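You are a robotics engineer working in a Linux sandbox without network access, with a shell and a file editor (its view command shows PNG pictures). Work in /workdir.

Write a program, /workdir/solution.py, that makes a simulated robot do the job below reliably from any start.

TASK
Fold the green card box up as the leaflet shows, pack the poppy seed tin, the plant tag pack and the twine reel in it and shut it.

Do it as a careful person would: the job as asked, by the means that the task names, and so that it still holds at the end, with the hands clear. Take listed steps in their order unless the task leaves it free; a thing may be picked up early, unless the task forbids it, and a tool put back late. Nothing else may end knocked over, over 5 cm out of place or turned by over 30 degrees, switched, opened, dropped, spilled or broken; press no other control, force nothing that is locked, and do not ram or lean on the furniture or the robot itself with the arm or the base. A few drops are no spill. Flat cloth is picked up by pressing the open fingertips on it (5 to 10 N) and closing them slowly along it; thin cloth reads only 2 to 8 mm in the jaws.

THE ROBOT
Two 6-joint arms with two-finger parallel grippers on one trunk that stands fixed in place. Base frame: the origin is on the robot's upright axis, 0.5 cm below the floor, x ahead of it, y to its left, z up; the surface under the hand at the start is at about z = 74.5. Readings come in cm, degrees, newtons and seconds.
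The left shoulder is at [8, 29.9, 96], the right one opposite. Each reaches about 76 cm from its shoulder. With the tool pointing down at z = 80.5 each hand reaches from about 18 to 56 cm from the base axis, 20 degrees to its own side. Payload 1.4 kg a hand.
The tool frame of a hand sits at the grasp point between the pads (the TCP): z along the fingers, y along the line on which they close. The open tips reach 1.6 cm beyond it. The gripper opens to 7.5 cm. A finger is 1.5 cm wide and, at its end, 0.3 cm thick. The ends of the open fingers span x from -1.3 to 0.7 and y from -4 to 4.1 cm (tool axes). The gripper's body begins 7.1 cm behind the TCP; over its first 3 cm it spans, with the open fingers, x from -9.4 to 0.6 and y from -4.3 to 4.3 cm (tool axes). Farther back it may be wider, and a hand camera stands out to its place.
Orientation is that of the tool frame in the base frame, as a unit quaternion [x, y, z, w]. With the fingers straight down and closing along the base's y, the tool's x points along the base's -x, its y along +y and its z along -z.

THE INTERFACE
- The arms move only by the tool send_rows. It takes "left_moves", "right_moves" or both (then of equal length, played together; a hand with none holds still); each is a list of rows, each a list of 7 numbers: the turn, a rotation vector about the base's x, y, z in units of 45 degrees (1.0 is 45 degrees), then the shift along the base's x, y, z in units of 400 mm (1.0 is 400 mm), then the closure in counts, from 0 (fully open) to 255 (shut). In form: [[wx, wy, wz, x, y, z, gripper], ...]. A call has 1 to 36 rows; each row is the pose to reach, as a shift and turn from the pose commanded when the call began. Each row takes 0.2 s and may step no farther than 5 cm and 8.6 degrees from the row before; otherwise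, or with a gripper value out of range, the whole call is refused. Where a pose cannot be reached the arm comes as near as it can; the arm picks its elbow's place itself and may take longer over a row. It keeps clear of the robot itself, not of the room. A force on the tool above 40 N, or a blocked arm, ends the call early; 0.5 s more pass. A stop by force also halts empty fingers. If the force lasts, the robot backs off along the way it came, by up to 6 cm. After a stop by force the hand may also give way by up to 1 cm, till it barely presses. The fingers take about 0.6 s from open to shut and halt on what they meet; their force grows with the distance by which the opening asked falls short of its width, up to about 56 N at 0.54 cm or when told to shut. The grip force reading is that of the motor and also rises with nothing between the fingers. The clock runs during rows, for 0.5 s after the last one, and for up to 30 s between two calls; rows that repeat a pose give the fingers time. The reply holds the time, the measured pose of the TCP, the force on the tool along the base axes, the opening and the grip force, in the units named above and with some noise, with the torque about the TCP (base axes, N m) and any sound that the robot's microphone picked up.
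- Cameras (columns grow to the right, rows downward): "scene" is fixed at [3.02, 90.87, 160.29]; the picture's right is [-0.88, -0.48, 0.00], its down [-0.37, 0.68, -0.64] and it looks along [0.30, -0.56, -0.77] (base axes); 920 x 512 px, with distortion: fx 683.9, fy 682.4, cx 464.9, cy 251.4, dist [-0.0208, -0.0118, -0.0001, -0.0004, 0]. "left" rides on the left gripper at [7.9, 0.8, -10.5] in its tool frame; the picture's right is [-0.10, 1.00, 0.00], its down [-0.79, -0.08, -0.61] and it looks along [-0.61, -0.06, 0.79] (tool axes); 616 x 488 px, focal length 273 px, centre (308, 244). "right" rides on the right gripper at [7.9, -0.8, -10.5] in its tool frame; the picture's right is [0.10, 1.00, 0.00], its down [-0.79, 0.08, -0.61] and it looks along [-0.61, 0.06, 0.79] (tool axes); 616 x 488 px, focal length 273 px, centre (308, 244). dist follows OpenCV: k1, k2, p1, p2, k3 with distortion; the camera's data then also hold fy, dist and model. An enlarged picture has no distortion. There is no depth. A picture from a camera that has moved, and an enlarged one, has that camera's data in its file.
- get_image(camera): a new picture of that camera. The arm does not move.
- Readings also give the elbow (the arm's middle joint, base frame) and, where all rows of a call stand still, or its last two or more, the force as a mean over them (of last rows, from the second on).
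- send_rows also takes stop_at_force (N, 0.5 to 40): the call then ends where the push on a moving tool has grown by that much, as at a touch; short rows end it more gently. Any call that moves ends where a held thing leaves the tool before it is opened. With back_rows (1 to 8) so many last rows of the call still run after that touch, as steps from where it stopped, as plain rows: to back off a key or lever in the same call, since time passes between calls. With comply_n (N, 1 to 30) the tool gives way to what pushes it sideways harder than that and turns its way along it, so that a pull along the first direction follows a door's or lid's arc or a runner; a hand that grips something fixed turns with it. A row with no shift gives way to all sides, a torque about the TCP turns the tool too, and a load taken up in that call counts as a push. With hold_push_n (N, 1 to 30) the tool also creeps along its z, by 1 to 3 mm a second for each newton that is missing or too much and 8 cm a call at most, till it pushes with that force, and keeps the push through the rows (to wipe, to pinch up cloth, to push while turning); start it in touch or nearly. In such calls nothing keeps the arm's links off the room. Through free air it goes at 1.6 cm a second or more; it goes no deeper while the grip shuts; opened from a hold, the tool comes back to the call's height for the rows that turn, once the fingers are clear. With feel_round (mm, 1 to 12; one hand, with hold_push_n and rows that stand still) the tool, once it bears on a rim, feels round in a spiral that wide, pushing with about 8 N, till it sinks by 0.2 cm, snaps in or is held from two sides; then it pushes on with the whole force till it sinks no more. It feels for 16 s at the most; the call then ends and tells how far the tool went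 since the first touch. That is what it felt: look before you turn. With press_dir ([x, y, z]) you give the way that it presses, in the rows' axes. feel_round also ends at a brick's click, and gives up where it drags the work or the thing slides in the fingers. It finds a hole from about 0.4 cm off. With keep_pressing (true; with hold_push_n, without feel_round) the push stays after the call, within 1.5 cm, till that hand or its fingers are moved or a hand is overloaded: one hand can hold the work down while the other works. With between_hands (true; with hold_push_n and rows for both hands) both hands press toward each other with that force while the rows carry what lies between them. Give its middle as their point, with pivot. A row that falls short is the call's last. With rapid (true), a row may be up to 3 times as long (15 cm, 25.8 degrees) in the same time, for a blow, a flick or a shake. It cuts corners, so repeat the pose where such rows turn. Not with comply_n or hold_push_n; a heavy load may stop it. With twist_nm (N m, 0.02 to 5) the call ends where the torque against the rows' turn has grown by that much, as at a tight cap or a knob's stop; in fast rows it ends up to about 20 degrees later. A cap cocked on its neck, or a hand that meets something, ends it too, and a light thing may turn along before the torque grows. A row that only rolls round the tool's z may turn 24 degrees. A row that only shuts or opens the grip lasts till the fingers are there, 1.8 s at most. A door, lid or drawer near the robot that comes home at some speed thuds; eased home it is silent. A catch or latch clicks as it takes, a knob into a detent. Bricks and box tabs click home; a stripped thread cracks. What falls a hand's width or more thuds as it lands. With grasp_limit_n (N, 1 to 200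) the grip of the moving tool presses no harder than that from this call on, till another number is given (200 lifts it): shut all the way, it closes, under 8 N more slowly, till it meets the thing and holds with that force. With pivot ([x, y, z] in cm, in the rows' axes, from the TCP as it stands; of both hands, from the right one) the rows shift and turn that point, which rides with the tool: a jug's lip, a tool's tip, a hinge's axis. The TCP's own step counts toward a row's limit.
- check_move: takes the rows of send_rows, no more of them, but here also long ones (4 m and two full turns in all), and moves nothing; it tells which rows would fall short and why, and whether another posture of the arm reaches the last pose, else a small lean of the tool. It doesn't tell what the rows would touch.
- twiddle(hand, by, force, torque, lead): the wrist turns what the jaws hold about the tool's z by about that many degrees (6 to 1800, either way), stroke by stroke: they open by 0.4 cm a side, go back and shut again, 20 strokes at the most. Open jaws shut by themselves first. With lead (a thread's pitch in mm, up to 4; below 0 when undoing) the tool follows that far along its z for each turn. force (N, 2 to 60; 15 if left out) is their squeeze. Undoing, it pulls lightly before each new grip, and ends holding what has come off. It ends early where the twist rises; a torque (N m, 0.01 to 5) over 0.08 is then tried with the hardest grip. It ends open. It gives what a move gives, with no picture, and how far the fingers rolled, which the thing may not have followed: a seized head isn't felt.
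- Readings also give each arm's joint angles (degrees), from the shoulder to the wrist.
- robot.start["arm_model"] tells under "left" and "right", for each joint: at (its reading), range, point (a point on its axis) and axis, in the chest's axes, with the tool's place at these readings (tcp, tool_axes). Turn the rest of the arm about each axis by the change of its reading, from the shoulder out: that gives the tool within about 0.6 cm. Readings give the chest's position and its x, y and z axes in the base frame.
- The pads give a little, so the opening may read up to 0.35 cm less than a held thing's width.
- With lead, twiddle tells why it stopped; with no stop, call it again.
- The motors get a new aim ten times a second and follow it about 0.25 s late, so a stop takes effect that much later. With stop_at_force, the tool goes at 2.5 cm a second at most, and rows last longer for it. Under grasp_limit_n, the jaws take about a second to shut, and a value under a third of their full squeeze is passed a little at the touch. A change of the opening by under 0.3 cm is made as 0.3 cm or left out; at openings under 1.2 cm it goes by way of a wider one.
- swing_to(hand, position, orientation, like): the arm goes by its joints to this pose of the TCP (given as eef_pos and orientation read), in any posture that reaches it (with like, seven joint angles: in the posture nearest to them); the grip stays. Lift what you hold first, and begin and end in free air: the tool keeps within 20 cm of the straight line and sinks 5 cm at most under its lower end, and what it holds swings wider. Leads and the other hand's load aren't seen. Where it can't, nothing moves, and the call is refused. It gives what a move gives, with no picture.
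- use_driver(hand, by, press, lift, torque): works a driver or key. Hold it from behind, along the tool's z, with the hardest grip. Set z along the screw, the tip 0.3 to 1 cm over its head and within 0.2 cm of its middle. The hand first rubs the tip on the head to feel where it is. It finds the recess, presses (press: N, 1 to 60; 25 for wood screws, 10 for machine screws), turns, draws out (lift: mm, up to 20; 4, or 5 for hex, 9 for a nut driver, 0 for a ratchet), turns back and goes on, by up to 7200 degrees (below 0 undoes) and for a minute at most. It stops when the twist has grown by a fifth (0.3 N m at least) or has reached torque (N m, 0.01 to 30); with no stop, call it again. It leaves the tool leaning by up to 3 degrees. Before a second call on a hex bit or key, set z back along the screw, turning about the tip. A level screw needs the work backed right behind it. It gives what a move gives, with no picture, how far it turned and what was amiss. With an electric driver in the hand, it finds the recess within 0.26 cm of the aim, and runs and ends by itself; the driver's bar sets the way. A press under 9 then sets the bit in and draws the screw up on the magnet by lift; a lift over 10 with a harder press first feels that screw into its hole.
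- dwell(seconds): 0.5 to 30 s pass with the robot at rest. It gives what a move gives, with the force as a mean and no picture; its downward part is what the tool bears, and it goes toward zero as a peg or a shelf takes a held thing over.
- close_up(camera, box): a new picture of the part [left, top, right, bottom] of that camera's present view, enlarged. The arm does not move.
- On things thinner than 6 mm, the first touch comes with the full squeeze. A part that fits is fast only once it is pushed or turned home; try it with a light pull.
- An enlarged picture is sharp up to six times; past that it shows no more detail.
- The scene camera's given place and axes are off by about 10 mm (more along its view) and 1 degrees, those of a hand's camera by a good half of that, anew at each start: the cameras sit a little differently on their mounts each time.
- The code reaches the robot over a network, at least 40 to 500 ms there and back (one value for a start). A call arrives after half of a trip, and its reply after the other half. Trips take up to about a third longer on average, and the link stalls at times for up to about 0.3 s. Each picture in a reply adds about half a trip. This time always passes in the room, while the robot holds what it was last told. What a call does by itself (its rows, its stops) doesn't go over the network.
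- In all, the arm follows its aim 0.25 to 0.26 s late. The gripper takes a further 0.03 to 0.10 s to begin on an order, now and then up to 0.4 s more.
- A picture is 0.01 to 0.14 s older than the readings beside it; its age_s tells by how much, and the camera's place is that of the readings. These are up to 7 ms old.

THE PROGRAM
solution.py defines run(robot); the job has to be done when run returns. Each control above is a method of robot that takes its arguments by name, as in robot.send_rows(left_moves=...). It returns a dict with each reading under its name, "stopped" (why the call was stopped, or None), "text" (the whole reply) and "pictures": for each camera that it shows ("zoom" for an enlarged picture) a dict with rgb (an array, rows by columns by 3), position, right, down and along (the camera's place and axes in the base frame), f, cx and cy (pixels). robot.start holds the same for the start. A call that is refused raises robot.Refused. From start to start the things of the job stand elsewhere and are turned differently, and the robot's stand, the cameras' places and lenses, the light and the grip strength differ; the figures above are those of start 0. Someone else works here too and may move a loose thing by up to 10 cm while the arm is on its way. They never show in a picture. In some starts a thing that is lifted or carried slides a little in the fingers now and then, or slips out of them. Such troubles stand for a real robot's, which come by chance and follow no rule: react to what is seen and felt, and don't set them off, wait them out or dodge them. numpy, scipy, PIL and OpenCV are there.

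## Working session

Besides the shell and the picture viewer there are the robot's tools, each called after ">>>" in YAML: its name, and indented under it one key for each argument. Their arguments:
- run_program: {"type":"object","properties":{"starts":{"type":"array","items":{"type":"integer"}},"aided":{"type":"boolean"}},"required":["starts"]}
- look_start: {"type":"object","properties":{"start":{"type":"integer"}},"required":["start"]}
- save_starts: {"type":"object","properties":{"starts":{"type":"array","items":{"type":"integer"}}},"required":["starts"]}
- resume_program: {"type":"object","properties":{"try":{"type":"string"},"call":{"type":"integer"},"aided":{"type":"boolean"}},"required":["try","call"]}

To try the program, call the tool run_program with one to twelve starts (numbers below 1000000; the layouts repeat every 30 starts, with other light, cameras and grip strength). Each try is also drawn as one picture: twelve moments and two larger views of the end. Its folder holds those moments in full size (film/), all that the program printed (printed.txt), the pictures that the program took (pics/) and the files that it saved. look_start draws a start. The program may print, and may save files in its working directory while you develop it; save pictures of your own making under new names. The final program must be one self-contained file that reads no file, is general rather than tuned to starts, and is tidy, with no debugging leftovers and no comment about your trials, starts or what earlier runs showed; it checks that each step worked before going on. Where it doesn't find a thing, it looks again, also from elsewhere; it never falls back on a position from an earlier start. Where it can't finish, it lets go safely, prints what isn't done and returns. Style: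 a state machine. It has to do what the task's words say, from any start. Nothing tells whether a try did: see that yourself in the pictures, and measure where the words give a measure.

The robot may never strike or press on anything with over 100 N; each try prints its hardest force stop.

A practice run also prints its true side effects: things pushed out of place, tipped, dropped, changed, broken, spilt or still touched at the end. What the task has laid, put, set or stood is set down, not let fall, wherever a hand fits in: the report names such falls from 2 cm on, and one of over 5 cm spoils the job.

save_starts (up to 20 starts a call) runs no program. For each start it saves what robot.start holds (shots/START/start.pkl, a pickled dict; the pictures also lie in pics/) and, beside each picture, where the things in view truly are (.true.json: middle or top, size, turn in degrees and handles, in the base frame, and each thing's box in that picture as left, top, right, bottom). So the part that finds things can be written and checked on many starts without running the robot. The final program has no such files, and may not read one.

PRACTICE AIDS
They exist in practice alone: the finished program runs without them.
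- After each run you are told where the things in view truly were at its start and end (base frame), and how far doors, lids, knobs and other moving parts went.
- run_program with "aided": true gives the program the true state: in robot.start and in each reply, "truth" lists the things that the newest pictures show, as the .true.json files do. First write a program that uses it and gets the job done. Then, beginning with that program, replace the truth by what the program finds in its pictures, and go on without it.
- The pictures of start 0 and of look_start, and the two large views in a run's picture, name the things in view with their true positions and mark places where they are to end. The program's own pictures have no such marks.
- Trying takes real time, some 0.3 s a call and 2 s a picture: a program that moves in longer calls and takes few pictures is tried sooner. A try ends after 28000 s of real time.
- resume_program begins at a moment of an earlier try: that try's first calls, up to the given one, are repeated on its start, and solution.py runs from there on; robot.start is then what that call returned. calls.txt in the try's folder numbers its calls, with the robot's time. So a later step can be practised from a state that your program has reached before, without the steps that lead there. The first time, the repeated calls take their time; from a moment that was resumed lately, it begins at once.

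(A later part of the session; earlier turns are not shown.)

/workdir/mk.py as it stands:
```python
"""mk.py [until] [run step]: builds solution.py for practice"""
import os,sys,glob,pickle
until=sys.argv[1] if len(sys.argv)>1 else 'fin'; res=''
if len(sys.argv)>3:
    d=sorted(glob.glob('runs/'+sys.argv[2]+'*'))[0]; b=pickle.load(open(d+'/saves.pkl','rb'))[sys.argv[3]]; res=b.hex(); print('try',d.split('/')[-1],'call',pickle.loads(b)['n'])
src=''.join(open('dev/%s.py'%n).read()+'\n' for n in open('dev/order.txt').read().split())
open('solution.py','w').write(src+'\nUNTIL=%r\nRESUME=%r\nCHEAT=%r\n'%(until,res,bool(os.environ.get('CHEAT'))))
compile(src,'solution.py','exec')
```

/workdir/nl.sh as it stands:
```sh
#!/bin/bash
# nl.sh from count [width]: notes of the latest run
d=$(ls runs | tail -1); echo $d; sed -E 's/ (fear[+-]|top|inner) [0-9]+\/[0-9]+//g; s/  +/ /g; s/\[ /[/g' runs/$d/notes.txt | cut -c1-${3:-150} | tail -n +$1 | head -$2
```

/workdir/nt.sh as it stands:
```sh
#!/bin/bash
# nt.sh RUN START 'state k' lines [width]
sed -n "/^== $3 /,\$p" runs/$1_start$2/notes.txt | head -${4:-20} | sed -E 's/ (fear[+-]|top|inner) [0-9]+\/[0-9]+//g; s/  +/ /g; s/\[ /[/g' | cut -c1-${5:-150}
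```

>>> resume_program:
  try: "084_start2"
  call: 670
  aided: true

```text
start 2: the program ran to its end; ended at 975 s after 79 calls; force stops 0; side effects: none; picture: runs/092_start2/film.png
truly, at the start (base frame, cm): green card box middle [40.4, 12.1, 75.1], turned -95.0 degrees; poppy seed tin middle [23.1, -12.8, 76.2], turned -96.0 degrees; green card box inside top [40.6, 12.1, 75.2], turned -95.0 degrees; plant tag pack middle [31.8, -13.7, 76.3], turned -92.0 degrees; twine reel middle [40.4, -14.6, 76.3], turned -96.0 degrees; green card box front wall middle [31.4, 12.9, 75.1], turned to -0.0 degrees (shut 90.0, open 0.0); green card box wall top middle [28.7, 13.2, 75.1], turned to -0.0 degrees (shut 90.0, open 0.0); green card box inner wall middle [26.1, 13.4, 75.1], turned to 0.0 degrees (shut 90.0, open 0.0); green card box right front ear middle [30.1, 1.0, 75.1], turned to -0.0 degrees (shut 90.0, open 0.0); green card box right side middle [39.3, 0.1, 75.1], turned to 0.0 degrees (shut 90.0, open 0.0); goods tray middle [31.8, -13.7, 75.5], turned -96.0 degrees; green card box left front ear middle [32.3, 24.9, 75.1], turned to -0.0 degrees (shut 90.0, open 0.0); green card box left side middle [41.5, 24.1, 75.1], turned to 0.0 degrees (shut 90.0, open 0.0); green card box back wall middle [49.4, 11.3, 75.1], turned to -0.0 degrees (shut 90.0, open 0.0); green card box right back ear middle [48.2, -0.6, 75.1], turned to 0.0 degrees (shut 90.0, open 0.0); green card box left back ear middle [50.4, 23.2, 75.1], turned to 0.0 degrees (shut 90.0, open 0.0)
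truly, at the end (base frame, cm): green card box middle [38.3, 11.1, 75.1], turned -89.0 degrees; green card box inside top [38.5, 11.1, 75.2], turned -89.0 degrees; green card box left side middle [38.2, 20.8, 77.5], turned to 90.6 degrees (shut 90.0, open 0.0); green card box left lid wing middle [38.7, 20.3, 77.7], turned to 92.8 degrees (shut 90.0, open 0.0); green card box wall top middle [32.0, 11.1, 79.8], turned to 94.0 degrees (shut 90.0, open 0.0); green card box lid middle [39.0, 11.1, 79.5], turned to 95.4 degrees (shut 90.0, open 0.0); green card box front wall middle [31.7, 11.1, 77.5], turned to 89.4 degrees (shut 90.0, open 0.0); green card box inner wall middle [32.4, 11.1, 77.4], turned to 85.1 degrees (shut 90.0, open 0.0); green card box lid flap middle [32.8, 11.1, 77.2], turned to 84.2 degrees (shut 90.0, open 0.0); goods tray middle [34.7, -14.1, 75.5], turned -96.0 degrees; green card box back wall middle [45.1, 11.2, 77.5], turned to 87.5 degrees (shut 90.0, open 0.0); moisture meter middle [8.3, -64.3, 92.0], turned 84.0 degrees; seed box leaflet middle [57.2, 47.0, 88.2], turned -100.0 degrees; green card box right side middle [38.4, 1.5, 77.5], turned to 89.8 degrees (shut 90.0, open 0.0); seedling tray middle [34.7, -71.3, 94.3], turned 84.0 degrees
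truly, parts that move: green card box front wall turns from 90 (shut) to 0 (open) degrees: -0 at the start, -0 to 90.6 on the way, 89.4 at the end; green card box wall top turns from 90 (shut) to 0 (open) degrees: -0 at the start, -0 to 98.3 on the way, 94 at the end; green card box inner wall turns from 90 (shut) to 0 (open) degrees: 0 at the start, 0 to 109 on the way, 85.1 at the end; green card box right front ear turns from 90 (shut) to 0 (open) degrees: -0 at the start, -8.9 to 114.6 on the way, 89.6 at the end; green card box right side turns from 90 (shut) to 0 (open) degrees: 0 at the start, 0 to 138.8 on the way, 89.8 at the end; green card box left front ear turns from 90 (shut) to 0 (open) degrees: -0 at the start, -15.7 to 129.1 on the way, 89.6 at the end; green card box left side turns from 90 (shut) to 0 (open) degrees: 0 at the start, 0 to 141.8 on the way, 90.6 at the end; green card box back wall turns from 90 (shut) to 0 (open) degrees: -0 at the start, -0.7 to 90.6 on the way, 87.5 at the end
END {} finish
```

```bash
cd /workdir; ./nl.sh 1 30
```

```text
092_start2
== shut_lid 1 670 t 878.5
674 pinch l [-0.1 -9.8 2.3] e [-0.1 -0.1 -0.2] F [-2 0 2] g 0.2 front 89 top 94 inner 85 fear- 90 side- 90 fear+ 90 side+ 91 back 32 bear- 85 bear+ 91
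684 LOOK 0 0.74 [37.8 11.1] 0 err [-0.1 0.1] -0.1 bear- 92/85 back 32/32 lid -1/-1
690 hold r [-6.6 -8.3 4.7] e [-0.3 -0.3 -0.4] F [-2 -4 19] g 0.0 box (38.0, 11.0, 0.0, 0)
692 hook l [18.8 0.2 6.9] e [-0.3 -0.2 -0.2] F [-7 2 -1] g 7.5 front 90 box (38.1, 11.0, 0.0, 0)
708 up 56 3.9 l [-4.1 0.7 9.3] e [0.7 0.2 0.3] F [4 -1 1] g 7.5 front 89 back 91 bear- 90 lid 58 tuck 78 box (37.9, 11.2, 0.0, 0)
== tuck_flap 1 708 t 926.4
722 bend l [-2. 0.4 8.3] e [0.3 -0.1 0.3] F [0 -1 1] g 3.61 back 84 lid 68 tuck 125
728 down l [-2.7 0.5 5.7] e [0.1 -0. -0. ] F [-2 1 6] g 3.64 wing- 91 wing+ 93 lid 81 tuck 126
730 off r [-8.2 -14.5 10.9] e [0.8 -0. 0.2] F [3 2 -1] g 0.0 back 86 tuck 125 box (38.1, 11.2, 0.0, 0)
732 level l [-4.1 0.4 5.1] e [-0.1 -0.1 -1.2] F [-2 2 2] g 4.29 back 88 lid 94 tuck 85 box (37.8, 11.0, 0.0, 0)
734 open 90 4.0 l [-5.4 0.2 5.1] e [0.2 -0.3 -0.7] F [5 -1 2] g 7.46 lid 95 box (38.4, 11.1, 1.0, 0)
== press_home 1 734 t 947.1
737 home l [-5.3 0.1 4.7] e [1. -0.4 -0.2] F [0 1 17] g 7.44 lid 96 tuck 84
739 out l [-6.1 0.5 7.3] e [-0.2 -0. -0.4] F [0 0 -2] g 7.46 lid 95 box (38.3, 11.1, 1.0, 0)
745 LOOK 1 0.83 [38.1 11.2] 1 err [0.1 0.1] 0.2 back 90/88 lid 93/95
== shut_lid 2 745 t 968.7
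== finish 1 745 t 968.7
END {} finish
```

```bash
cd /workdir; cp dev/*.py old/dev4/; python3 mk.py fin; cat an.py
```

```text
"""an.py RUN: anomalies in the notes of a run's starts"""
import sys,glob,re
for d in sorted(glob.glob('runs/'+sys.argv[1]+'*')):
    try: L=open(d+'/notes.txt').read().split('\n')
    except FileNotFoundError: continue
    print('#',d[5:]); st=''
    for l in L:
        if l.startswith('=='):
            st=l.split()[1]
            if int(l.split()[2])>2 and st not in('place_blank',): print('  ',l[:40])
        m=re.match(r'\d+ LOOK \d+ ([\d.]+) .*?(?:err \[ *(\S+) +(\S+?) *\] (\S+)|$)',l)
        if m and (float(m[1])<.55 or m[2] and (max(abs(float(m[2])),abs(float(m[3])))>.75 or abs(float(m[4]))>2) and st not in('find_blank','place_blank','shut_lid')): print('  ',st,l[:130])
        if l.startswith(('FAIL','END')) or l.startswith('TEXT') and 'click' not in l and not l.endswith("left']"): print('  ',st,l[:150])
```

>>> run_program:
  starts: [37,58,19,0,35,12,18,27]
  aided: true

```text
start 37: the program ran to its end; ended at 1568 s after 1034 calls; force stops 0; side effects: swap tray was pushed out of place; picture: runs/093_start37/film.png
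truly, at the start (base frame, cm): green card box middle [50.1, 26.8, 74.4], turned -94.0 degrees; poppy seed tin middle [41.1, -3.1, 75.6], turned -86.0 degrees; green card box inside top [50.3, 26.8, 74.5], turned -94.0 degrees; plant tag pack middle [49.0, -2.5, 75.5], turned -82.0 degrees; twine reel middle [56.9, -1.9, 75.7], turned -86.0 degrees; moisture meter middle [34.9, -56.4, 91.3], turned 94.0 degrees; green card box inner wall middle [35.8, 27.7, 74.4], turned to 0.0 degrees (shut 90.0, open 0.0); green card box wall top middle [38.4, 27.6, 74.4], turned to -0.0 degrees (shut 90.0, open 0.0); green card box right front ear middle [40.0, 15.4, 74.4], turned to -0.0 degrees (shut 90.0, open 0.0); green card box front wall middle [41.1, 27.4, 74.4], turned to -0.0 degrees (shut 90.0, open 0.0); copper watering jug middle [14.2, -64.3, 96.5], turned -66.0 degrees; green card box right side middle [49.3, 14.8, 74.4], turned to 0.0 degrees (shut 90.0, open 0.0); green card box left front ear middle [41.7, 39.4, 74.4], turned to -0.0 degrees (shut 90.0, open 0.0); green card box left side middle [50.9, 38.8, 74.4], turned to 0.0 degrees (shut 90.0, open 0.0); green card box right back ear middle [58.2, 14.2, 74.4], turned to 0.0 degrees (shut 90.0, open 0.0); green card box back wall middle [59.1, 26.2, 74.4], turned to -0.0 degrees (shut 90.0, open 0.0)
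truly, at the end (base frame, cm): green card box middle [36.5, 17.6, 74.4], turned -91.0 degrees; poppy seed tin middle [40.4, 24.6, 75.5], turned -98.0 degrees; green card box inside top [36.7, 17.6, 74.5], turned -91.0 degrees; plant tag pack middle [35.5, 16.5, 75.4], turned -95.0 degrees; twine reel middle [41.0, 20.1, 75.6], turned -115.0 degrees; green card box right side middle [36.4, 8.0, 76.8], turned to 89.6 degrees (shut 90.0, open 0.0); green card box wall top middle [30.1, 17.7, 79.1], turned to 93.7 degrees (shut 90.0, open 0.0); green card box right front ear middle [30.1, 10.9, 76.8], turned to 89.6 degrees (shut 90.0, open 0.0); green card box left side middle [36.6, 27.2, 76.8], turned to 91.3 degrees (shut 90.0, open 0.0); green card box right back ear middle [43.0, 10.5, 76.8], turned to 84.9 degrees (shut 90.0, open 0.0); green card box right lid wing middle [52.1, 8.3, 81.2], turned to 92.1 degrees (shut 90.0, open 0.0); green card box front wall middle [29.8, 17.7, 76.8], turned to 89.4 degrees (shut 90.0, open 0.0); green card box inner wall middle [30.5, 17.7, 76.7], turned to 85.5 degrees (shut 90.0, open 0.0); goods tray middle [53.9, -1.1, 74.8], turned -95.0 degrees; green card box left back ear middle [43.0, 24.5, 76.7], turned to 86.9 degrees (shut 90.0, open 0.0); green card box left lid wing middle [52.3, 26.5, 81.2], turned to 93.5 degrees (shut 90.0, open 0.0)
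truly, parts that move: green card box inner wall turns from 90 (shut) to 0 (open) degrees: 0 at the start, 0 to 106.5 on the way, 85.5 at the end; green card box wall top turns from 90 (shut) to 0 (open) degrees: -0 at the start, -0 to 98.3 on the way, 93.7 at the end; green card box right front ear turns from 90 (shut) to 0 (open) degrees: -0 at the start, -11.3 to 109.5 on the way, 89.6 at the end; green card box front wall turns from 90 (shut) to 0 (open) degrees: -0 at the start, -0 to 90.6 on the way, 89.4 at the end; green card box right side turns from 90 (shut) to 0 (open) degrees: 0 at the start, 0 to 139.9 on the way, 89.6 at the end; green card box left front ear turns from 90 (shut) to 0 (open) degrees: -0 at the start, -19.6 to 127.8 on the way, 89.6 at the end; green card box left side turns from 90 (shut) to 0 (open) degrees: 0 at the start, 0 to 143.1 on the way, 91.3 at the end; green card box right back ear turns from 90 (shut) to 0 (open) degrees: 0 at the start, -11.3 to 150.5 on the way, 84.9 at the end
END {'place_blank': 4, 'shut_lid': 6, 'tuck_flap': 5, 'press_home': 5} shut_lid

start 58: the program ran to its end; ended at 1610 s after 1113 calls; force stops 1, the hardest at 48 N; side effects: none; picture: runs/093_start58/film.png
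truly, at the start (base frame, cm): green card box middle [40.0, 6.4, 75.0], turned -91.0 degrees; poppy seed tin middle [28.1, -20.3, 76.2], turned -92.0 degrees; green card box inside top [40.1, 6.4, 75.1], turned -91.0 degrees; plant tag pack middle [36.7, -20.7, 76.1], turned -88.0 degrees; twine reel middle [45.2, -21.0, 76.2], turned -92.0 degrees; green card box wall top middle [28.3, 6.6, 75.0], turned to -0.0 degrees (shut 90.0, open 0.0); green card box inner wall middle [25.6, 6.6, 75.0], turned to 0.0 degrees (shut 90.0, open 0.0); green card box front wall middle [30.9, 6.6, 75.0], turned to -0.0 degrees (shut 90.0, open 0.0); green card box right front ear middle [30.6, -5.4, 75.0], turned to -0.0 degrees (shut 90.0, open 0.0); green card box left front ear middle [30.9, 18.6, 75.0], turned to -0.0 degrees (shut 90.0, open 0.0); green card box right side middle [39.8, -5.6, 75.0], turned to 0.0 degrees (shut 90.0, open 0.0); green card box left side middle [40.2, 18.4, 75.0], turned to 0.0 degrees (shut 90.0, open 0.0); goods tray middle [36.7, -20.7, 75.4], turned -92.0 degrees; green card box back wall middle [49.0, 6.3, 75.0], turned to -0.0 degrees (shut 90.0, open 0.0); green card box right back ear middle [48.8, -5.7, 75.0], turned to 0.0 degrees (shut 90.0, open 0.0); green card box left back ear middle [49.1, 18.3, 75.0], turned to 0.0 degrees (shut 90.0, open 0.0)
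truly, at the end (base frame, cm): green card box middle [32.6, 10.5, 75.0], turned -95.0 degrees; poppy seed tin middle [36.9, 15.7, 76.1], turned -137.0 degrees; green card box inside top [32.8, 10.4, 75.1], turned -95.0 degrees; plant tag pack middle [32.4, 11.2, 76.1], turned -97.0 degrees; twine reel middle [36.8, 5.0, 76.1], turned -179.0 degrees; green card box left lid wing middle [49.1, 18.2, 81.6], turned to 94.0 degrees (shut 90.0, open 0.0); green card box right lid wing middle [47.6, 0.0, 81.6], turned to 92.4 degrees (shut 90.0, open 0.0); goods tray middle [38.0, -20.7, 75.4], turned -93.0 degrees; green card box lid flap middle [54.3, 8.6, 84.6], turned to 65.8 degrees (shut 90.0, open 0.0); green card box left back ear middle [39.7, 16.8, 77.3], turned to 86.0 degrees (shut 90.0, open 0.0); green card box lid middle [48.9, 9.1, 79.9], turned to -1.5 degrees (shut 90.0, open 0.0); green card box left side middle [33.4, 20.0, 77.3], turned to 90.9 degrees (shut 90.0, open 0.0); green card box right back ear middle [38.6, 2.9, 77.3], turned to 84.4 degrees (shut 90.0, open 0.0); green card box right side middle [31.8, 0.8, 77.3], turned to 89.6 degrees (shut 90.0, open 0.0); green card box back wall middle [41.3, 9.7, 76.1], turned to 27.9 degrees (shut 90.0, open 0.0); green card box wall top middle [26.3, 11.0, 79.7], turned to 93.2 degrees (shut 90.0, open 0.0)
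truly, parts that move: green card box wall top turns from 90 (shut) to 0 (open) degrees: -0 at the start, -0 to 98.3 on the way, 93.2 at the end; green card box inner wall turns from 90 (shut) to 0 (open) degrees: 0 at the start, 0 to 109.6 on the way, 86 at the end; green card box front wall turns from 90 (shut) to 0 (open) degrees: -0 at the start, -0 to 90.6 on the way, 89.4 at the end; green card box right front ear turns from 90 (shut) to 0 (open) degrees: -0 at the start, -10.3 to 122.7 on the way, 89.6 at the end; green card box left front ear turns from 90 (shut) to 0 (open) degrees: -0 at the start, -10 to 120.2 on the way, 89.6 at the end; green card box right side turns from 90 (shut) to 0 (open) degrees: 0 at the start, 0 to 139.4 on the way, 89.6 at the end; green card box left side turns from 90 (shut) to 0 (open) degrees: 0 at the start, 0 to 139.3 on the way, 90.9 at the end; green card box back wall turns from 90 (shut) to 0 (open) degrees: -0 at the start, -0.6 to 73.4 on the way, 27.9 at the end
END {'place_blank': 3, 'front_wall': 3, 'recover': 2, 'pack_tags': 3, 'shut_lid': 6, 'tuck_flap': 5, 'press_home': 5} shut_lid

start 19: the program ran to its end; ended at 387 s after 306 calls; force stops 0; side effects: swap box is still touched; picture: runs/093_start19/film.png
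truly, at the start (base frame, cm): green card box middle [34.8, 25.5, 74.8], turned -97.0 degrees; green card box inside top [35.0, 25.5, 74.9], turned -97.0 degrees; plant tag pack middle [31.1, -2.6, 75.9], turned -81.0 degrees; twine reel middle [39.6, -1.8, 76.0], turned -85.0 degrees; moisture meter middle [20.1, -56.2, 91.7], turned 95.0 degrees; green card box left side middle [36.3, 37.4, 74.8], turned to 0.0 degrees (shut 90.0, open 0.0); green card box front wall middle [25.9, 26.6, 74.8], turned to -0.0 degrees (shut 90.0, open 0.0); green card box back wall middle [43.8, 24.4, 74.8], turned to -0.0 degrees (shut 90.0, open 0.0); green card box wall top middle [23.2, 26.9, 74.8], turned to -0.0 degrees (shut 90.0, open 0.0); green card box left front ear middle [27.1, 38.5, 74.8], turned to -0.0 degrees (shut 90.0, open 0.0); green card box left back ear middle [45.2, 36.4, 74.8], turned to 0.0 degrees (shut 90.0, open 0.0); green card box inner wall middle [20.6, 27.2, 74.8], turned to 0.0 degrees (shut 90.0, open 0.0); green card box right side middle [33.4, 13.6, 74.8], turned to 0.0 degrees (shut 90.0, open 0.0); seedling tray middle [47.3, -58.2, 94.3], turned 95.0 degrees; green card box right front ear middle [24.2, 14.7, 74.8], turned to -0.0 degrees (shut 90.0, open 0.0); green card box right back ear middle [42.3, 12.5, 74.8], turned to 0.0 degrees (shut 90.0, open 0.0)
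truly, at the end (base frame, cm): green card box middle [35.5, 21.5, 74.8], turned -91.0 degrees; poppy seed tin middle [22.7, -3.3, 76.0], turned -85.0 degrees; green card box inside top [35.7, 21.5, 74.9], turned -91.0 degrees; plant tag pack middle [31.2, -2.5, 75.9], turned -81.0 degrees; twine reel middle [39.6, -1.8, 76.0], turned -85.0 degrees; green card box left side middle [35.8, 33.5, 74.8], turned to 0.0 degrees (shut 90.0, open 0.0); green card box back wall middle [44.6, 21.3, 74.8], turned to 0.0 degrees (shut 90.0, open 0.0); green card box front wall middle [26.5, 21.6, 74.8], turned to 0.0 degrees (shut 90.0, open 0.0); green card box left back ear middle [44.7, 33.3, 74.8], turned to 0.0 degrees (shut 90.0, open 0.0); green card box wall top middle [23.8, 21.7, 74.8], turned to -0.0 degrees (shut 90.0, open 0.0); green card box left front ear middle [26.5, 33.7, 74.8], turned to 0.0 degrees (shut 90.0, open 0.0); green card box right side middle [35.3, 11.4, 77.1], turned to 79.4 degrees (shut 90.0, open 0.0); green card box inner wall middle [21.2, 21.7, 74.8], turned to -0.0 degrees (shut 90.0, open 0.0); green card box right back ear middle [44.3, 11.2, 77.1], turned to -0.9 degrees (shut 90.0, open 0.0); green card box right front ear middle [26.1, 11.5, 77.1], turned to -0.9 degrees (shut 90.0, open 0.0); green card box lid middle [53.1, 21.1, 74.8], turned to -0.0 degrees (shut 90.0, open 0.0)
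truly, parts that move: green card box left side turns from 90 (shut) to 0 (open) degrees: 0 at the start, 0 to 0 on the way, 0 at the end; green card box front wall turns from 90 (shut) to 0 (open) degrees: -0 at the start, -0 to -0 on the way, 0 at the end; green card box back wall turns from 90 (shut) to 0 (open) degrees: -0 at the start, -0 to -0 on the way, 0 at the end; green card box wall top turns from 90 (shut) to 0 (open) degrees: -0 at the start, -0 to -0 on the way, -0 at the end; green card box left front ear turns from 90 (shut) to 0 (open) degrees: -0 at the start, -0 to -0 on the way, 0 at the end; green card box left back ear turns from 90 (shut) to 0 (open) degrees: 0 at the start, 0 to 0 on the way, 0 at the end; green card box inner wall turns from 90 (shut) to 0 (open) degrees: 0 at the start, 0 to 0 on the way, -0 at the end; green card box right side turns from 90 (shut) to 0 (open) degrees: 0 at the start, 0 to 134.7 on the way, 79.4 at the end
END {'place_blank': 3, 'right_side': 6, 'recover': 1} right_side

start 0: the program ran to its end; ended at 1449 s after 1036 calls; force stops 0; side effects: none; picture: runs/093_start0/film.png
truly, at the start (base frame, cm): green card box middle [35.3, 22.9, 74.6], turned -87.0 degrees; poppy seed tin middle [25.6, -6.9, 75.9], turned -83.0 degrees; green card box inside top [35.5, 22.9, 74.8], turned -87.0 degrees; plant tag pack middle [33.9, -5.9, 75.8], turned -79.0 degrees; twine reel middle [42.2, -5.0, 75.9], turned -83.0 degrees; green card box left side middle [34.6, 34.9, 74.6], turned to 0.0 degrees (shut 90.0, open 0.0); goods tray middle [33.9, -5.9, 75.0], turned -83.0 degrees; green card box front wall middle [26.3, 22.3, 74.6], turned to -0.0 degrees (shut 90.0, open 0.0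); green card box back wall middle [44.3, 23.4, 74.6], turned to -0.0 degrees (shut 90.0, open 0.0); green card box left front ear middle [25.4, 34.3, 74.6], turned to -0.0 degrees (shut 90.0, open 0.0); green card box left back ear middle [43.6, 35.4, 74.6], turned to 0.0 degrees (shut 90.0, open 0.0); green card box wall top middle [23.6, 22.1, 74.6], turned to -0.0 degrees (shut 90.0, open 0.0); green card box right front ear middle [26.8, 10.3, 74.6], turned to -0.0 degrees (shut 90.0, open 0.0); green card box inner wall middle [21.0, 22.0, 74.6], turned to 0.0 degrees (shut 90.0, open 0.0); green card box right side middle [36.1, 10.9, 74.6], turned to 0.0 degrees (shut 90.0, open 0.0); green card box lid middle [52.8, 23.9, 74.6], turned to -0.0 degrees (shut 90.0, open 0.0)
truly, at the end (base frame, cm): green card box middle [34.2, 15.4, 74.6], turned -92.0 degrees; poppy seed tin middle [38.2, 19.7, 75.8], turned 0.0 degrees; green card box inside top [34.3, 15.4, 74.8], turned -92.0 degrees; plant tag pack middle [32.9, 15.4, 75.7], turned -91.0 degrees; twine reel middle [38.0, 10.9, 75.8], turned -41.0 degrees; green card box left lid wing middle [50.2, 24.0, 81.4], turned to 93.9 degrees (shut 90.0, open 0.0); green card box lid flap middle [55.8, 14.7, 84.4], turned to 66.9 degrees (shut 90.0, open 0.0); green card box right lid wing middle [49.6, 5.8, 81.3], turned to 92.3 degrees (shut 90.0, open 0.0); goods tray middle [36.7, -6.3, 75.0], turned -82.0 degrees; green card box lid middle [50.4, 14.9, 79.7], turned to -1.7 degrees (shut 90.0, open 0.0); green card box left back ear middle [40.8, 22.1, 76.9], turned to 86.7 degrees (shut 90.0, open 0.0); green card box left side middle [34.4, 25.0, 77.0], turned to 91.2 degrees (shut 90.0, open 0.0); green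 card box back wall middle [42.9, 15.1, 75.8], turned to 28.5 degrees (shut 90.0, open 0.0); green card box right back ear middle [40.4, 8.2, 77.0], turned to 88.4 degrees (shut 90.0, open 0.0); green card box right side middle [33.9, 5.7, 77.0], turned to 89.4 degrees (shut 90.0, open 0.0); green card box wall top middle [27.8, 15.5, 79.3], turned to 92.1 degrees (shut 90.0, open 0.0)
truly, parts that move: green card box left side turns from 90 (shut) to 0 (open) degrees: 0 at the start, 0 to 142.1 on the way, 91.2 at the end; green card box front wall turns from 90 (shut) to 0 (open) degrees: -0 at the start, -0 to 90.6 on the way, 89.4 at the end; green card box back wall turns from 90 (shut) to 0 (open) degrees: -0 at the start, -0.8 to 80.8 on the way, 28.5 at the end; green card box left front ear turns from 90 (shut) to 0 (open) degrees: -0 at the start, -16.7 to 130.4 on the way, 89.6 at the end; green card box left back ear turns from 90 (shut) to 0 (open) degrees: 0 at the start, -16.6 to 151.5 on the way, 86.7 at the end; green card box wall top turns from 90 (shut) to 0 (open) degrees: -0 at the start, -0 to 98 on the way, 92.1 at the end; green card box right front ear turns from 90 (shut) to 0 (open) degrees: -0 at the start, -8 to 115.4 on the way, 89.6 at the end; green card box inner wall turns from 90 (shut) to 0 (open) degrees: 0 at the start, 0 to 108.1 on the way, 87 at the end
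END {'place_blank': 3, 'shut_lid': 6, 'tuck_flap': 5, 'press_home': 5} shut_lid

start 35: the program ran to its end; ended at 635 s after 557 calls; force stops 0; side effects: swap box is still touched; picture: runs/093_start35/film.png
truly, at the start (base frame, cm): green card box middle [47.1, 33.2, 74.5], turned 25.0 degrees; poppy seed tin middle [42.0, -1.9, 75.6], turned -87.0 degrees; green card box inside top [47.1, 33.4, 74.6], turned 25.0 degrees; plant tag pack middle [49.9, -1.5, 75.7], turned -83.0 degrees; twine reel middle [57.9, -1.1, 75.7], turned -87.0 degrees; moisture meter middle [34.6, -55.1, 91.3], turned 93.0 degrees; green card box left side middle [36.2, 28.1, 74.5], turned to 0.0 degrees (shut 90.0, open 0.0); green card box left back ear middle [32.5, 36.3, 74.5], turned to 0.0 degrees (shut 90.0, open 0.0); green card box left front ear middle [40.2, 19.8, 74.5], turned to -0.0 degrees (shut 90.0, open 0.0); green card box back wall middle [43.3, 41.4, 74.5], turned to -0.0 degrees (shut 90.0, open 0.0); green card box left lid wing middle [29.7, 44.7, 74.5], turned to 0.0 degrees (shut 90.0, open 0.0); green card box front wall middle [50.9, 25.1, 74.5], turned to -0.0 degrees (shut 90.0, open 0.0); green card box lid middle [39.7, 49.1, 74.5], turned to -0.0 degrees (shut 90.0, open 0.0); green card box wall top middle [52.1, 22.6, 74.5], turned to -0.0 degrees (shut 90.0, open 0.0); green card box inner wall middle [53.2, 20.2, 74.5], turned to -0.0 degrees (shut 90.0, open 0.0); green card box right side middle [58.0, 38.3, 74.5], turned to 0.0 degrees (shut 90.0, open 0.0)
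truly, at the end (base frame, cm): green card box middle [42.9, 21.3, 74.5], turned -89.0 degrees; poppy seed tin middle [42.0, -1.9, 75.6], turned -87.0 degrees; green card box inside top [43.1, 21.3, 74.6], turned -89.0 degrees; plant tag pack middle [49.9, -1.5, 75.7], turned -83.0 degrees; twine reel middle [57.9, -1.1, 75.7], turned -87.0 degrees; green card box left side middle [42.8, 32.4, 76.3], turned to 52.7 degrees (shut 90.0, open 0.0); green card box back wall middle [51.9, 21.4, 74.5], turned to 0.0 degrees (shut 90.0, open 0.0); green card box left back ear middle [51.7, 32.7, 76.2], turned to -5.9 degrees (shut 90.0, open 0.0); green card box front wall middle [33.9, 21.3, 74.5], turned to 0.0 degrees (shut 90.0, open 0.0); green card box left front ear middle [33.6, 32.6, 76.2], turned to -5.4 degrees (shut 90.0, open 0.0); green card box wall top middle [31.2, 21.2, 74.5], turned to -0.1 degrees (shut 90.0, open 0.0); green card box lid middle [60.4, 21.5, 74.5], turned to -0.0 degrees (shut 90.0, open 0.0); green card box right side middle [43.0, 10.1, 76.2], turned to 47.8 degrees (shut 90.0, open 0.0); green card box left lid wing middle [60.6, 32.5, 74.5], turned to 0.1 degrees (shut 90.0, open 0.0); green card box inner wall middle [28.5, 21.2, 74.5], turned to 0.0 degrees (shut 90.0, open 0.0); green card box right back ear middle [52.0, 10.2, 76.2], turned to 0.0 degrees (shut 90.0, open 0.0)
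truly, parts that move: green card box left side turns from 90 (shut) to 0 (open) degrees: 0 at the start, 0 to 145 on the way, 52.7 at the end; green card box left back ear turns from 90 (shut) to 0 (open) degrees: 0 at the start, -24.4 to 0.1 on the way, -5.9 at the end; green card box left front ear turns from 90 (shut) to 0 (open) degrees: -0 at the start, -24.5 to 0.1 on the way, -5.4 at the end; green card box back wall turns from 90 (shut) to 0 (open) degrees: -0 at the start, -0 to 0.1 on the way, 0 at the end; green card box left lid wing turns from 90 (shut) to 0 (open) degrees: 0 at the start, 0 to 0.1 on the way, 0.1 at the end; green card box front wall turns from 90 (shut) to 0 (open) degrees: -0 at the start, -0.2 to 0.1 on the way, 0 at the end; green card box lid turns from 90 (shut) to 0 (open) degrees: -0 at the start, -0 to 0.1 on the way, -0 at the end; green card box wall top turns from 90 (shut) to 0 (open) degrees: -0 at the start, -0.1 to 0.1 on the way, -0.1 at the end
END {'place_blank': 8, 'left_side': 3, 'left_front_ear': 4, 'recover': 2, 'right_front_ear': 6} right_front_ear

start 12: the program ran to its end; ended at 1518 s after 1094 calls; force stops 1, the hardest at 40 N; side effects: none; picture: runs/093_start12/film.png
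truly, at the start (base frame, cm): green card box middle [47.4, 20.6, 73.6], turned -107.0 degrees; poppy seed tin middle [33.6, -9.4, 74.9], turned -90.0 degrees; green card box inside top [47.5, 20.5, 73.8], turned -107.0 degrees; plant tag pack middle [42.4, -9.4, 74.8], turned -86.0 degrees; twine reel middle [51.1, -9.3, 74.9], turned -90.0 degrees; green card box right front ear middle [35.0, 11.8, 73.6], turned to -0.0 degrees (shut 90.0, open 0.0); goods tray middle [42.4, -9.4, 74.1], turned -90.0 degrees; green card box inner wall middle [33.7, 24.8, 73.6], turned to 0.0 degrees (shut 90.0, open 0.0); green card box wall top middle [36.2, 24.0, 73.6], turned to -0.0 degrees (shut 90.0, open 0.0); green card box front wall middle [38.7, 23.2, 73.6], turned to -0.0 degrees (shut 90.0, open 0.0); green card box right side middle [43.9, 9.1, 73.6], turned to 0.0 degrees (shut 90.0, open 0.0); green card box right back ear middle [52.4, 6.5, 73.6], turned to 0.0 degrees (shut 90.0, open 0.0); green card box left front ear middle [42.1, 34.7, 73.6], turned to -0.0 degrees (shut 90.0, open 0.0); green card box back wall middle [56.0, 17.9, 73.6], turned to -0.0 degrees (shut 90.0, open 0.0); green card box left side middle [50.9, 32.1, 73.6], turned to 0.0 degrees (shut 90.0, open 0.0); green card box right lid wing middle [61.2, 4.9, 73.6], turned to 0.0 degrees (shut 90.0, open 0.0)
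truly, at the end (base frame, cm): green card box middle [32.9, 11.4, 73.6], turned -95.0 degrees; poppy seed tin middle [37.3, 16.2, 74.8], turned -133.0 degrees; green card box inside top [33.1, 11.4, 73.8], turned -95.0 degrees; plant tag pack middle [32.4, 11.6, 74.7], turned -96.0 degrees; twine reel middle [37.2, 6.8, 74.7], turned -171.0 degrees; green card box right lid wing middle [48.4, 1.0, 79.6], turned to 92.0 degrees (shut 90.0, open 0.0); goods tray middle [45.3, -8.7, 74.1], turned -90.0 degrees; green card box left lid wing middle [49.9, 19.1, 79.6], turned to 94.4 degrees (shut 90.0, open 0.0); green card box lid flap middle [55.1, 9.6, 82.1], turned to 69.6 degrees (shut 90.0, open 0.0); green card box left back ear middle [40.0, 17.8, 75.9], turned to 84.9 degrees (shut 90.0, open 0.0); green card box right back ear middle [38.9, 3.8, 76.0], turned to 83.9 degrees (shut 90.0, open 0.0); green card box lid middle [49.5, 10.0, 77.9], turned to -1.6 degrees (shut 90.0, open 0.0); green card box left side middle [33.7, 21.0, 76.0], turned to 90.6 degrees (shut 90.0, open 0.0); green card box right side middle [32.1, 1.8, 76.0], turned to 89.1 degrees (shut 90.0, open 0.0); green card box back wall middle [41.7, 10.7, 74.6], turned to 23.9 degrees (shut 90.0, open 0.0); green card box wall top middle [26.6, 12.0, 78.3], turned to 86.9 degrees (shut 90.0, open 0.0)
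truly, parts that move: green card box right front ear turns from 90 (shut) to 0 (open) degrees: -0 at the start, -8.9 to 117.4 on the way, 89.6 at the end; green card box inner wall turns from 90 (shut) to 0 (open) degrees: 0 at the start, 0 to 109.3 on the way, 92.2 at the end; green card box wall top turns from 90 (shut) to 0 (open) degrees: -0 at the start, -0 to 98.4 on the way, 86.9 at the end; green card box front wall turns from 90 (shut) to 0 (open) degrees: -0 at the start, -0 to 90.6 on the way, 89.4 at the end; green card box right side turns from 90 (shut) to 0 (open) degrees: 0 at the start, 0 to 138.7 on the way, 89.1 at the end; green card box right back ear turns from 90 (shut) to 0 (open) degrees: 0 at the start, -8.9 to 160.8 on the way, 83.9 at the end; green card box left front ear turns from 90 (shut) to 0 (open) degrees: -0 at the start, -11.6 to 136 on the way, 89.6 at the end; green card box back wall turns from 90 (shut) to 0 (open) degrees: -0 at the start, -0.7 to 79.4 on the way, 23.9 at the end
END {'place_blank': 3, 'front_wall': 3, 'recover': 1, 'shut_lid': 6, 'tuck_flap': 5, 'press_home': 5} shut_lid

start 18: the program ran to its end; ended at 1299 s after 1036 calls; force stops 0; side effects: none; picture: runs/093_start18/film.png
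truly, at the start (base frame, cm): green card box middle [41.2, 8.8, 75.0], turned -92.0 degrees; poppy seed tin middle [31.7, -19.6, 76.2], turned -86.0 degrees; green card box inside top [41.4, 8.8, 75.2], turned -92.0 degrees; plant tag pack middle [39.7, -19.0, 76.3], turned -82.0 degrees; twine reel middle [47.7, -18.4, 76.3], turned -86.0 degrees; green card box inner wall middle [26.8, 9.3, 75.0], turned to 0.0 degrees (shut 90.0, open 0.0); green card box wall top middle [29.5, 9.2, 75.0], turned to -0.0 degrees (shut 90.0, open 0.0); green card box front wall middle [32.2, 9.1, 75.0], turned to -0.0 degrees (shut 90.0, open 0.0); goods tray middle [39.7, -19.0, 75.5], turned -86.0 degrees; green card box right front ear middle [31.6, -2.9, 75.0], turned to -0.0 degrees (shut 90.0, open 0.0); green card box right side middle [40.8, -3.2, 75.0], turned to 0.0 degrees (shut 90.0, open 0.0); green card box left front ear middle [32.3, 21.1, 75.0], turned to -0.0 degrees (shut 90.0, open 0.0); green card box left side middle [41.6, 20.8, 75.0], turned to 0.0 degrees (shut 90.0, open 0.0); green card box back wall middle [50.2, 8.5, 75.0], turned to -0.0 degrees (shut 90.0, open 0.0); green card box right back ear middle [49.8, -3.5, 75.0], turned to 0.0 degrees (shut 90.0, open 0.0); green card box left back ear middle [50.5, 20.5, 75.0], turned to 0.0 degrees (shut 90.0, open 0.0)
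truly, at the end (base frame, cm): green card box middle [33.9, 11.1, 75.0], turned -90.0 degrees; poppy seed tin middle [37.8, 16.2, 76.1], turned -127.0 degrees; green card box inside top [34.1, 11.1, 75.2], turned -90.0 degrees; plant tag pack middle [32.2, 11.0, 76.1], turned -92.0 degrees; twine reel middle [37.9, 6.5, 76.2], turned -168.0 degrees; green card box right lid wing middle [49.7, 1.9, 81.6], turned to 91.2 degrees (shut 90.0, open 0.0); goods tray middle [40.8, -18.5, 75.5], turned -86.0 degrees; green card box right back ear middle [40.2, 4.1, 77.4], turned to 91.0 degrees (shut 90.0, open 0.0); green card box left lid wing middle [49.8, 20.2, 81.6], turned to 94.4 degrees (shut 90.0, open 0.0); green card box left side middle [33.9, 20.7, 77.4], turned to 90.7 degrees (shut 90.0, open 0.0); green card box right side middle [33.9, 1.4, 77.4], turned to 89.2 degrees (shut 90.0, open 0.0); green card box left back ear middle [40.4, 18.1, 77.4], turned to 85.7 degrees (shut 90.0, open 0.0); green card box wall top middle [27.6, 11.1, 79.8], turned to 90.4 degrees (shut 90.0, open 0.0); green card box lid flap middle [55.5, 11.1, 84.5], turned to 73.2 degrees (shut 90.0, open 0.0); green card box inner wall middle [27.9, 11.1, 77.4], turned to 88.7 degrees (shut 90.0, open 0.0); green card box front wall middle [27.2, 11.1, 77.4], turned to 89.4 degrees (shut 90.0, open 0.0)
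truly, parts that move: green card box inner wall turns from 90 (shut) to 0 (open) degrees: 0 at the start, 0 to 108 on the way, 88.7 at the end; green card box wall top turns from 90 (shut) to 0 (open) degrees: -0 at the start, -0 to 98.3 on the way, 90.4 at the end; green card box front wall turns from 90 (shut) to 0 (open) degrees: -0 at the start, -0 to 90.6 on the way, 89.4 at the end; green card box right front ear turns from 90 (shut) to 0 (open) degrees: -0 at the start, -10.5 to 118.3 on the way, 89.6 at the end; green card box right side turns from 90 (shut) to 0 (open) degrees: 0 at the start, 0 to 139.5 on the way, 89.2 at the end; green card box left front ear turns from 90 (shut) to 0 (open) degrees: -0 at the start, -9.8 to 124.9 on the way, 89.6 at the end; green card box left side turns from 90 (shut) to 0 (open) degrees: 0 at the start, 0 to 139.2 on the way, 90.7 at the end; green card box back wall turns from 90 (shut) to 0 (open) degrees: -0 at the start, -1 to 71.8 on the way, 27.8 at the end
END {'find_tray': 4, 'place_blank': 3, 'recover': 9} recover

start 27: the program ran to its end; ended at 1462 s after 1082 calls; force stops 0; side effects: none; picture: runs/093_start27/film.png
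truly, at the start (base frame, cm): green card box middle [48.7, 7.3, 74.6], turned -97.0 degrees; poppy seed tin middle [34.0, -20.6, 75.8], turned -94.0 degrees; green card box inside top [48.8, 7.3, 74.8], turned -97.0 degrees; plant tag pack middle [42.0, -21.2, 75.8], turned -90.0 degrees; twine reel middle [50.0, -21.7, 75.8], turned -94.0 degrees; green card box inner wall middle [34.4, 9.2, 74.6], turned to 0.0 degrees (shut 90.0, open 0.0); green card box wall top middle [37.0, 8.8, 74.6], turned to -0.0 degrees (shut 90.0, open 0.0); goods tray middle [42.0, -21.2, 75.1], turned -94.0 degrees; green card box front wall middle [39.7, 8.5, 74.6], turned to -0.0 degrees (shut 90.0, open 0.0); green card box right front ear middle [37.9, -3.4, 74.6], turned to -0.0 degrees (shut 90.0, open 0.0); green card box left front ear middle [41.1, 20.4, 74.6], turned to -0.0 degrees (shut 90.0, open 0.0); green card box right side middle [47.1, -4.6, 74.6], turned to 0.0 degrees (shut 90.0, open 0.0); green card box left side middle [50.2, 19.2, 74.6], turned to 0.0 degrees (shut 90.0, open 0.0); green card box right back ear middle [56.0, -5.7, 74.6], turned to 0.0 degrees (shut 90.0, open 0.0); green card box back wall middle [57.6, 6.2, 74.6], turned to -0.0 degrees (shut 90.0, open 0.0); green card box left back ear middle [59.1, 18.1, 74.6], turned to 0.0 degrees (shut 90.0, open 0.0)
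truly, at the end (base frame, cm): green card box middle [30.8, 5.5, 74.6], turned -83.0 degrees; poppy seed tin middle [34.2, 13.2, 75.7], turned -139.0 degrees; green card box inside top [31.0, 5.5, 74.8], turned -83.0 degrees; plant tag pack middle [30.3, 5.9, 75.7], turned -84.0 degrees; twine reel middle [34.9, 8.6, 75.7], turned 180.0 degrees; goods tray middle [43.7, -21.1, 75.1], turned -94.0 degrees; green card box right lid wing middle [48.8, -1.6, 79.1], turned to 91.5 degrees (shut 90.0, open 0.0); green card box right back ear middle [38.2, -0.7, 77.0], turned to 82.6 degrees (shut 90.0, open 0.0); green card box right side middle [31.9, -4.1, 77.0], turned to 89.6 degrees (shut 90.0, open 0.0); green card box left side middle [29.7, 15.1, 77.0], turned to 89.7 degrees (shut 90.0, open 0.0); green card box left back ear middle [36.7, 13.3, 77.0], turned to 80.9 degrees (shut 90.0, open 0.0); green card box wall top middle [24.5, 4.8, 79.3], turned to 93.0 degrees (shut 90.0, open 0.0); green card box left lid wing middle [46.7, 16.5, 79.1], turned to 92.5 degrees (shut 90.0, open 0.0); green card box inner wall middle [24.9, 4.9, 77.0], turned to 86.2 degrees (shut 90.0, open 0.0); green card box front wall middle [24.2, 4.8, 77.0], turned to 89.4 degrees (shut 90.0, open 0.0); green card box back wall middle [39.7, 6.5, 75.2], turned to 14.0 degrees (shut 90.0, open 0.0)
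truly, parts that move: green card box inner wall turns from 90 (shut) to 0 (open) degrees: 0 at the start, 0 to 110.4 on the way, 86.2 at the end; green card box wall top turns from 90 (shut) to 0 (open) degrees: -0 at the start, -0 to 98.1 on the way, 93 at the end; green card box front wall turns from 90 (shut) to 0 (open) degrees: -0 at the start, -0 to 90.6 on the way, 89.4 at the end; green card box right front ear turns from 90 (shut) to 0 (open) degrees: -0 at the start, -11.3 to 118.2 on the way, 89.6 at the end; green card box left front ear turns from 90 (shut) to 0 (open) degrees: -0 at the start, -8 to 122.4 on the way, 89.6 at the end; green card box right side turns from 90 (shut) to 0 (open) degrees: 0 at the start, 0 to 139.9 on the way, 89.6 at the end; green card box left side turns from 90 (shut) to 0 (open) degrees: 0 at the start, 0 to 138.3 on the way, 89.7 at the end; green card box right back ear turns from 90 (shut) to 0 (open) degrees: 0 at the start, -11.3 to 153.7 on the way, 82.6 at the end
END {'place_blank': 4, 'shut_lid': 6, 'tuck_flap': 5, 'press_home': 5} shut_lid
```

```bash
cd /workdir; for s in 37 58 0 12 27; do echo "# $s"; ./nt.sh 093 $s 'shut_lid 1' 9 170 | grep -E "LOOK|hook| up |CHECK|FAIL"; done; echo; python3 an.py 093 | grep -v -E "shut_lid|tuck_flap|press_home" | cut -c1-170 | head -70
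```

```text
# 37
685 LOOK 27 0.77 [37.9 17.2] 0 err [-0.2 -0. ] -0.1 bear- 91/85 back 35/35 lid -1/-0
693 hook l [18. 0. 7.7] e [-0.5 -0.5 -0.4] F [-7 1 -1] g 7.5 fear- 91 front 90 back 22 lid -3 tuck 76 box (37.5, 17.8, 0.0, 0)
709 up 63 3.3 l [-5.1 0.6 8.8] e [-0.3 0.1 -0.2] F [4 -2 0] g 7.5 fear- 90 back 29 lid -2 tuck 73
# 58
717 LOOK 28 0.58 [38.2 11.5] -1 err [-0.3 0.3] -0.5 back 30/30 lid -1/-1
725 hook l [18.7 -0. 6. ] e [-0.6 -0.4 -0.5] F [-7 3 0] g 7.49 back 20 lid -3 tuck 72
741 up 62 3.6 l [-4.8 0.5 8.7] e [0. -0. -0.3] F [4 -2 -1] g 7.49 back 26 lid -2 tuck 71
# 0
670 LOOK 27 0.73 [37.8 15.8] -1 err [-0.1 -0. ] -0.2 back 35/35 lid -1/-1
678 hook l [18.2 0.4 7.6] e [-0.3 -0.1 -0.5] F [-7 2 -1] g 7.49 back 22 lid -3 tuck 75
694 up 62 3.5 l [-4.9 0.7 8.9] e [-0.1 0.2 -0.1] F [2 -2 0] g 7.49 back 30 lid -2 tuck 74
# 12
684 LOOK 27 0.71 [38.2 12. ] -1 err [0.2 0. ] 0.2 back 35/34 lid -2/-1
692 hook l [19.4 0.2 8. ] e [0.8 -0.2 0.2] F [-5 2 0] g 7.45 front 90 back 17 lid -2 tuck 93 box (38.8, 11.1, -3.0, 0)
708 up 62 3.8 l [-4.6 0.4 8.7] e [0.2 -0.1 -0.3] F [2 -1 0] g 7.45 back 31 lid 0 tuck 83 box (38.7, 11.2, -2.0, 0)
# 27
697 LOOK 27 0.78 [38. 11.6] 0 err [0.1 0.1] 0.3 back 23/23 lid -1/-0
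705 hook l [19.8 0.4 4.5] e [-0.5 0. -0.1] F [-8 2 0] g 7.46 back 9 lid -4 tuck 72
723 up 62 3.4 l [-4.9 0.8 8.9] e [-0.1 0.3 -0.1] F [3 -2 -1] g 7.46 back 16 lid -2 tuck 71

# 093_start0
# 093_start12
   front_wall TEXT 326 ['stopped in row 3 (right hand): the force on the tool passed its limit at 40 N (the readings are from after the stop)']
   front_wall FAIL front_wall 326 Trouble('stopped in row 3 (right hand): the force on the tool passed its limit at 40 N (the readings are from after the stop); the
   == front_wall 3 364 t 457.1
# 093_start18
   find_tray FAIL find_tray 82 Trouble('the right hand cannot reach [ 29. -55.  85.]')
   == find_tray 3 97 t 105.7
   find_tray FAIL find_tray 115 Trouble('the right hand cannot reach [ 29. -55.  85.]')
   == find_tray 4 130 t 139.5
   left_side 242 LOOK 7 0.49 [36.3  6.7] 0 err [-0.1  0. ] 0.0 side+ 6/6
   left_side 264 LOOK 8 0.48 [36.3  6.7] 0 err [-0.1 -0. ] -0.0 side+ 33/33
   left_side 290 LOOK 9 0.30 [36.3  6.7] 0 err [-0.1 -0. ] -0.1 side+ 80/82
   left_side 294 LOOK 10 0.43 [36.1  6.6] 0 err [-0.3 -0.1] 0.1 side+ 81/82
   left_side 298 LOOK 11 0.30 [36.4  6.5] 1 err [-0.1 -0.3] 0.1 side+ 105/82
   left_side FAIL left_side 299 Trouble('the box is not to be seen')
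   == recover 3 299 t 318.6
   left_front_ear 354 LOOK 14 0.40 [44.5  2. ] -1 err [-0.   0.1] 0.2 fear+ 72/72
   left_front_ear 358 LOOK 15 0.47 [44.4  1.8] -1 err [-0.1 -0.3] 0.2 fear+ 72/72
   left_back_ear 514 LOOK 20 0.49 [35.4  3.3] -1 err [-0.1 -0.3] 0.1 bear+ 95/94
   pack_tags 780 LOOK 30 0.54 [36.  10.4] -5 err [ 0.2 -0. ] -0.8 top 76/89 inner 101/90
   pack_reel 815 LOOK 31 0.50 [36.  10.4] -5 err [ 0.2 -0. ] -0.8 bear- 100/94 top 75/89 inner 102/90
   == recover 4 906 t 1159.5
   recover 921 LOOK 36 0.13 [50.5 11.3] 129 err [16.6  0.2] 128.9 fear- 85/90 top 73/90 inner 102/89 back 87/28 lid 85/-2 tuck 86/73
   recover 926 LOOK 37 0.18 [49.3 11.6] 123 err [15.5  0.5] 123.1 top 73/90 inner 102/89 back 101/28 lid 70/-2 tuck 85/73
   recover 931 LOOK 38 0.37 [34.  11.1] 0 err [0.1 0. ] 0.0 top 75/90 inner 103/89 back 5/28 lid 38/-2 tuck 90/73
   recover FAIL recover 932 Trouble('the box is not to be seen')
   == recover 5 932 t 1186.7
   recover 947 LOOK 39 0.19 [49.5 11.9] 123 err [15.6  0.8] 122.8 top 73/90 inner 102/89 back 104/28 lid 67/-2 tuck 84/73
   recover 952 LOOK 40 0.17 [50.1 12.9] 122 err [16.2  1.8] 121.7 fear- 84/90 top 73/90 inner 102/89 back 104/28 lid 68/-2 tuck 84/73
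   recover 957 LOOK 41 0.21 [35.  11.3] 8 err [1.2 0.2] 7.5 top 73/90 inner 101/89 back 21/28 lid -1/-2 tuck 80/73
   recover FAIL recover 958 Trouble('the box is not to be seen')
   == recover 6 958 t 1214.4
   recover 973 LOOK 42 0.19 [49.4 11.7] 123 err [15.6  0.6] 123.1 top 73/90 inner 102/89 back 104/28 lid 65/-2 tuck 84/73
   recover 978 LOOK 43 0.17 [49.9 12.4] 122 err [16.   1.2] 122.1 top 73/90 inner 102/89 back 103/28 lid 68/-2 tuck 85/73
   recover 983 LOOK 44 0.41 [33.9 11.1] 0 err [0.1 0. ] 0.3 top 75/90 inner 102/89 back 4/28 lid 38/-2 tuck 92/73
   recover FAIL recover 984 Trouble('the box is not to be seen')
   == recover 7 984 t 1241.8
   recover 999 LOOK 45 0.19 [49.4 11.7] 123 err [15.6  0.6] 122.8 top 73/90 inner 102/89 back 101/28 lid 69/-2 tuck 84/73
   recover 1004 LOOK 46 0.18 [49.9 12.2] 122 err [16.   1.1] 122.3 top 73/90 inner 102/89 back 103/28 lid 67/-2 tuck 84/73
   recover 1009 LOOK 47 0.42 [33.9 11.1] 0 err [ 0.1 -0. ] 0.2 top 74/90 inner 102/89 back 3/28 lid 39/-2 tuck 92/73
   recover FAIL recover 1010 Trouble('the box is not to be seen')
   == recover 8 1010 t 1269.0
   recover 1025 LOOK 48 0.19 [49.4 11.7] 123 err [15.6  0.6] 122.6 top 73/90 inner 102/89 back 102/28 lid 67/-2 tuck 84/73
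   recover 1030 LOOK 49 0.13 [50.1 12.9] 121 err [16.3  1.8] 121.2 fear- 83/90 top 73/90 inner 102/89 back 104/28 lid 121/-2 tuck 84/73
   recover 1035 LOOK 50 0.43 [33.9 11.1] 0 err [0.1 0. ] 0.3 top 75/90 inner 102/89 back 3/28 lid 39/-2 tuck 92/73
   recover FAIL recover 1036 Trouble('the box is not to be seen')
   == recover 9 1036 t 1296.3
   recover FAIL recover
   recover END {'find_tray': 4, 'place_blank': 3, 'recover': 9} recover
# 093_start19
   right_side TEXT 91 ['stopped in row 1 (right hand): the arm was blocked']
   right_side FAIL right_side 91 Trouble('stopped in row 1 (right hand): the arm was blocked; the commanded pose is now the measured one')
   == right_side 3 186 t 240.4
   == right_side 4 228 t 290.2
   == right_side 5 266 t 337.7
   == right_side 6 306 t 386.8
   right_side FAIL right_side
   right_side END {'place_blank': 3, 'right_side': 6, 'recover': 1} right_side
# 093_start27
# 093_start35
   place_blank TEXT 32 ["right hand out of reach, approached as far as the arm can: row 13 (row 13: the arm would meet the robot's body; short by 0.3 cm and 0.0 degr
   right_side 205 LOOK 9 0.34 [36.8 21.5] 0 err [ 0.  -1.5] -0.2 side- 92/48
   right_side 209 LOOK 10 0.54 [36.7 22.2] 0 err [-0.1 -0.9] 0.4 side- 76/48
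   == left_side 3 353 t 363.2
   left_front_ear FAIL left_front_ear 377 Trouble('the card does not give way')
   left_front_ear FAIL left_front_ear 398 Trouble('the fingers have not got hold of the card')
   recover 415 LOOK 18 0.71 [43.3 20.4] 1 err [-0.4 -1. ] 0.3 side+ 80/52 side- 56/36 fear+ -15/-6 bear+ 0/-7
   == left_front_ear 3 415 t 462.3
   == left_front_ear 4 437 t 491.5
```

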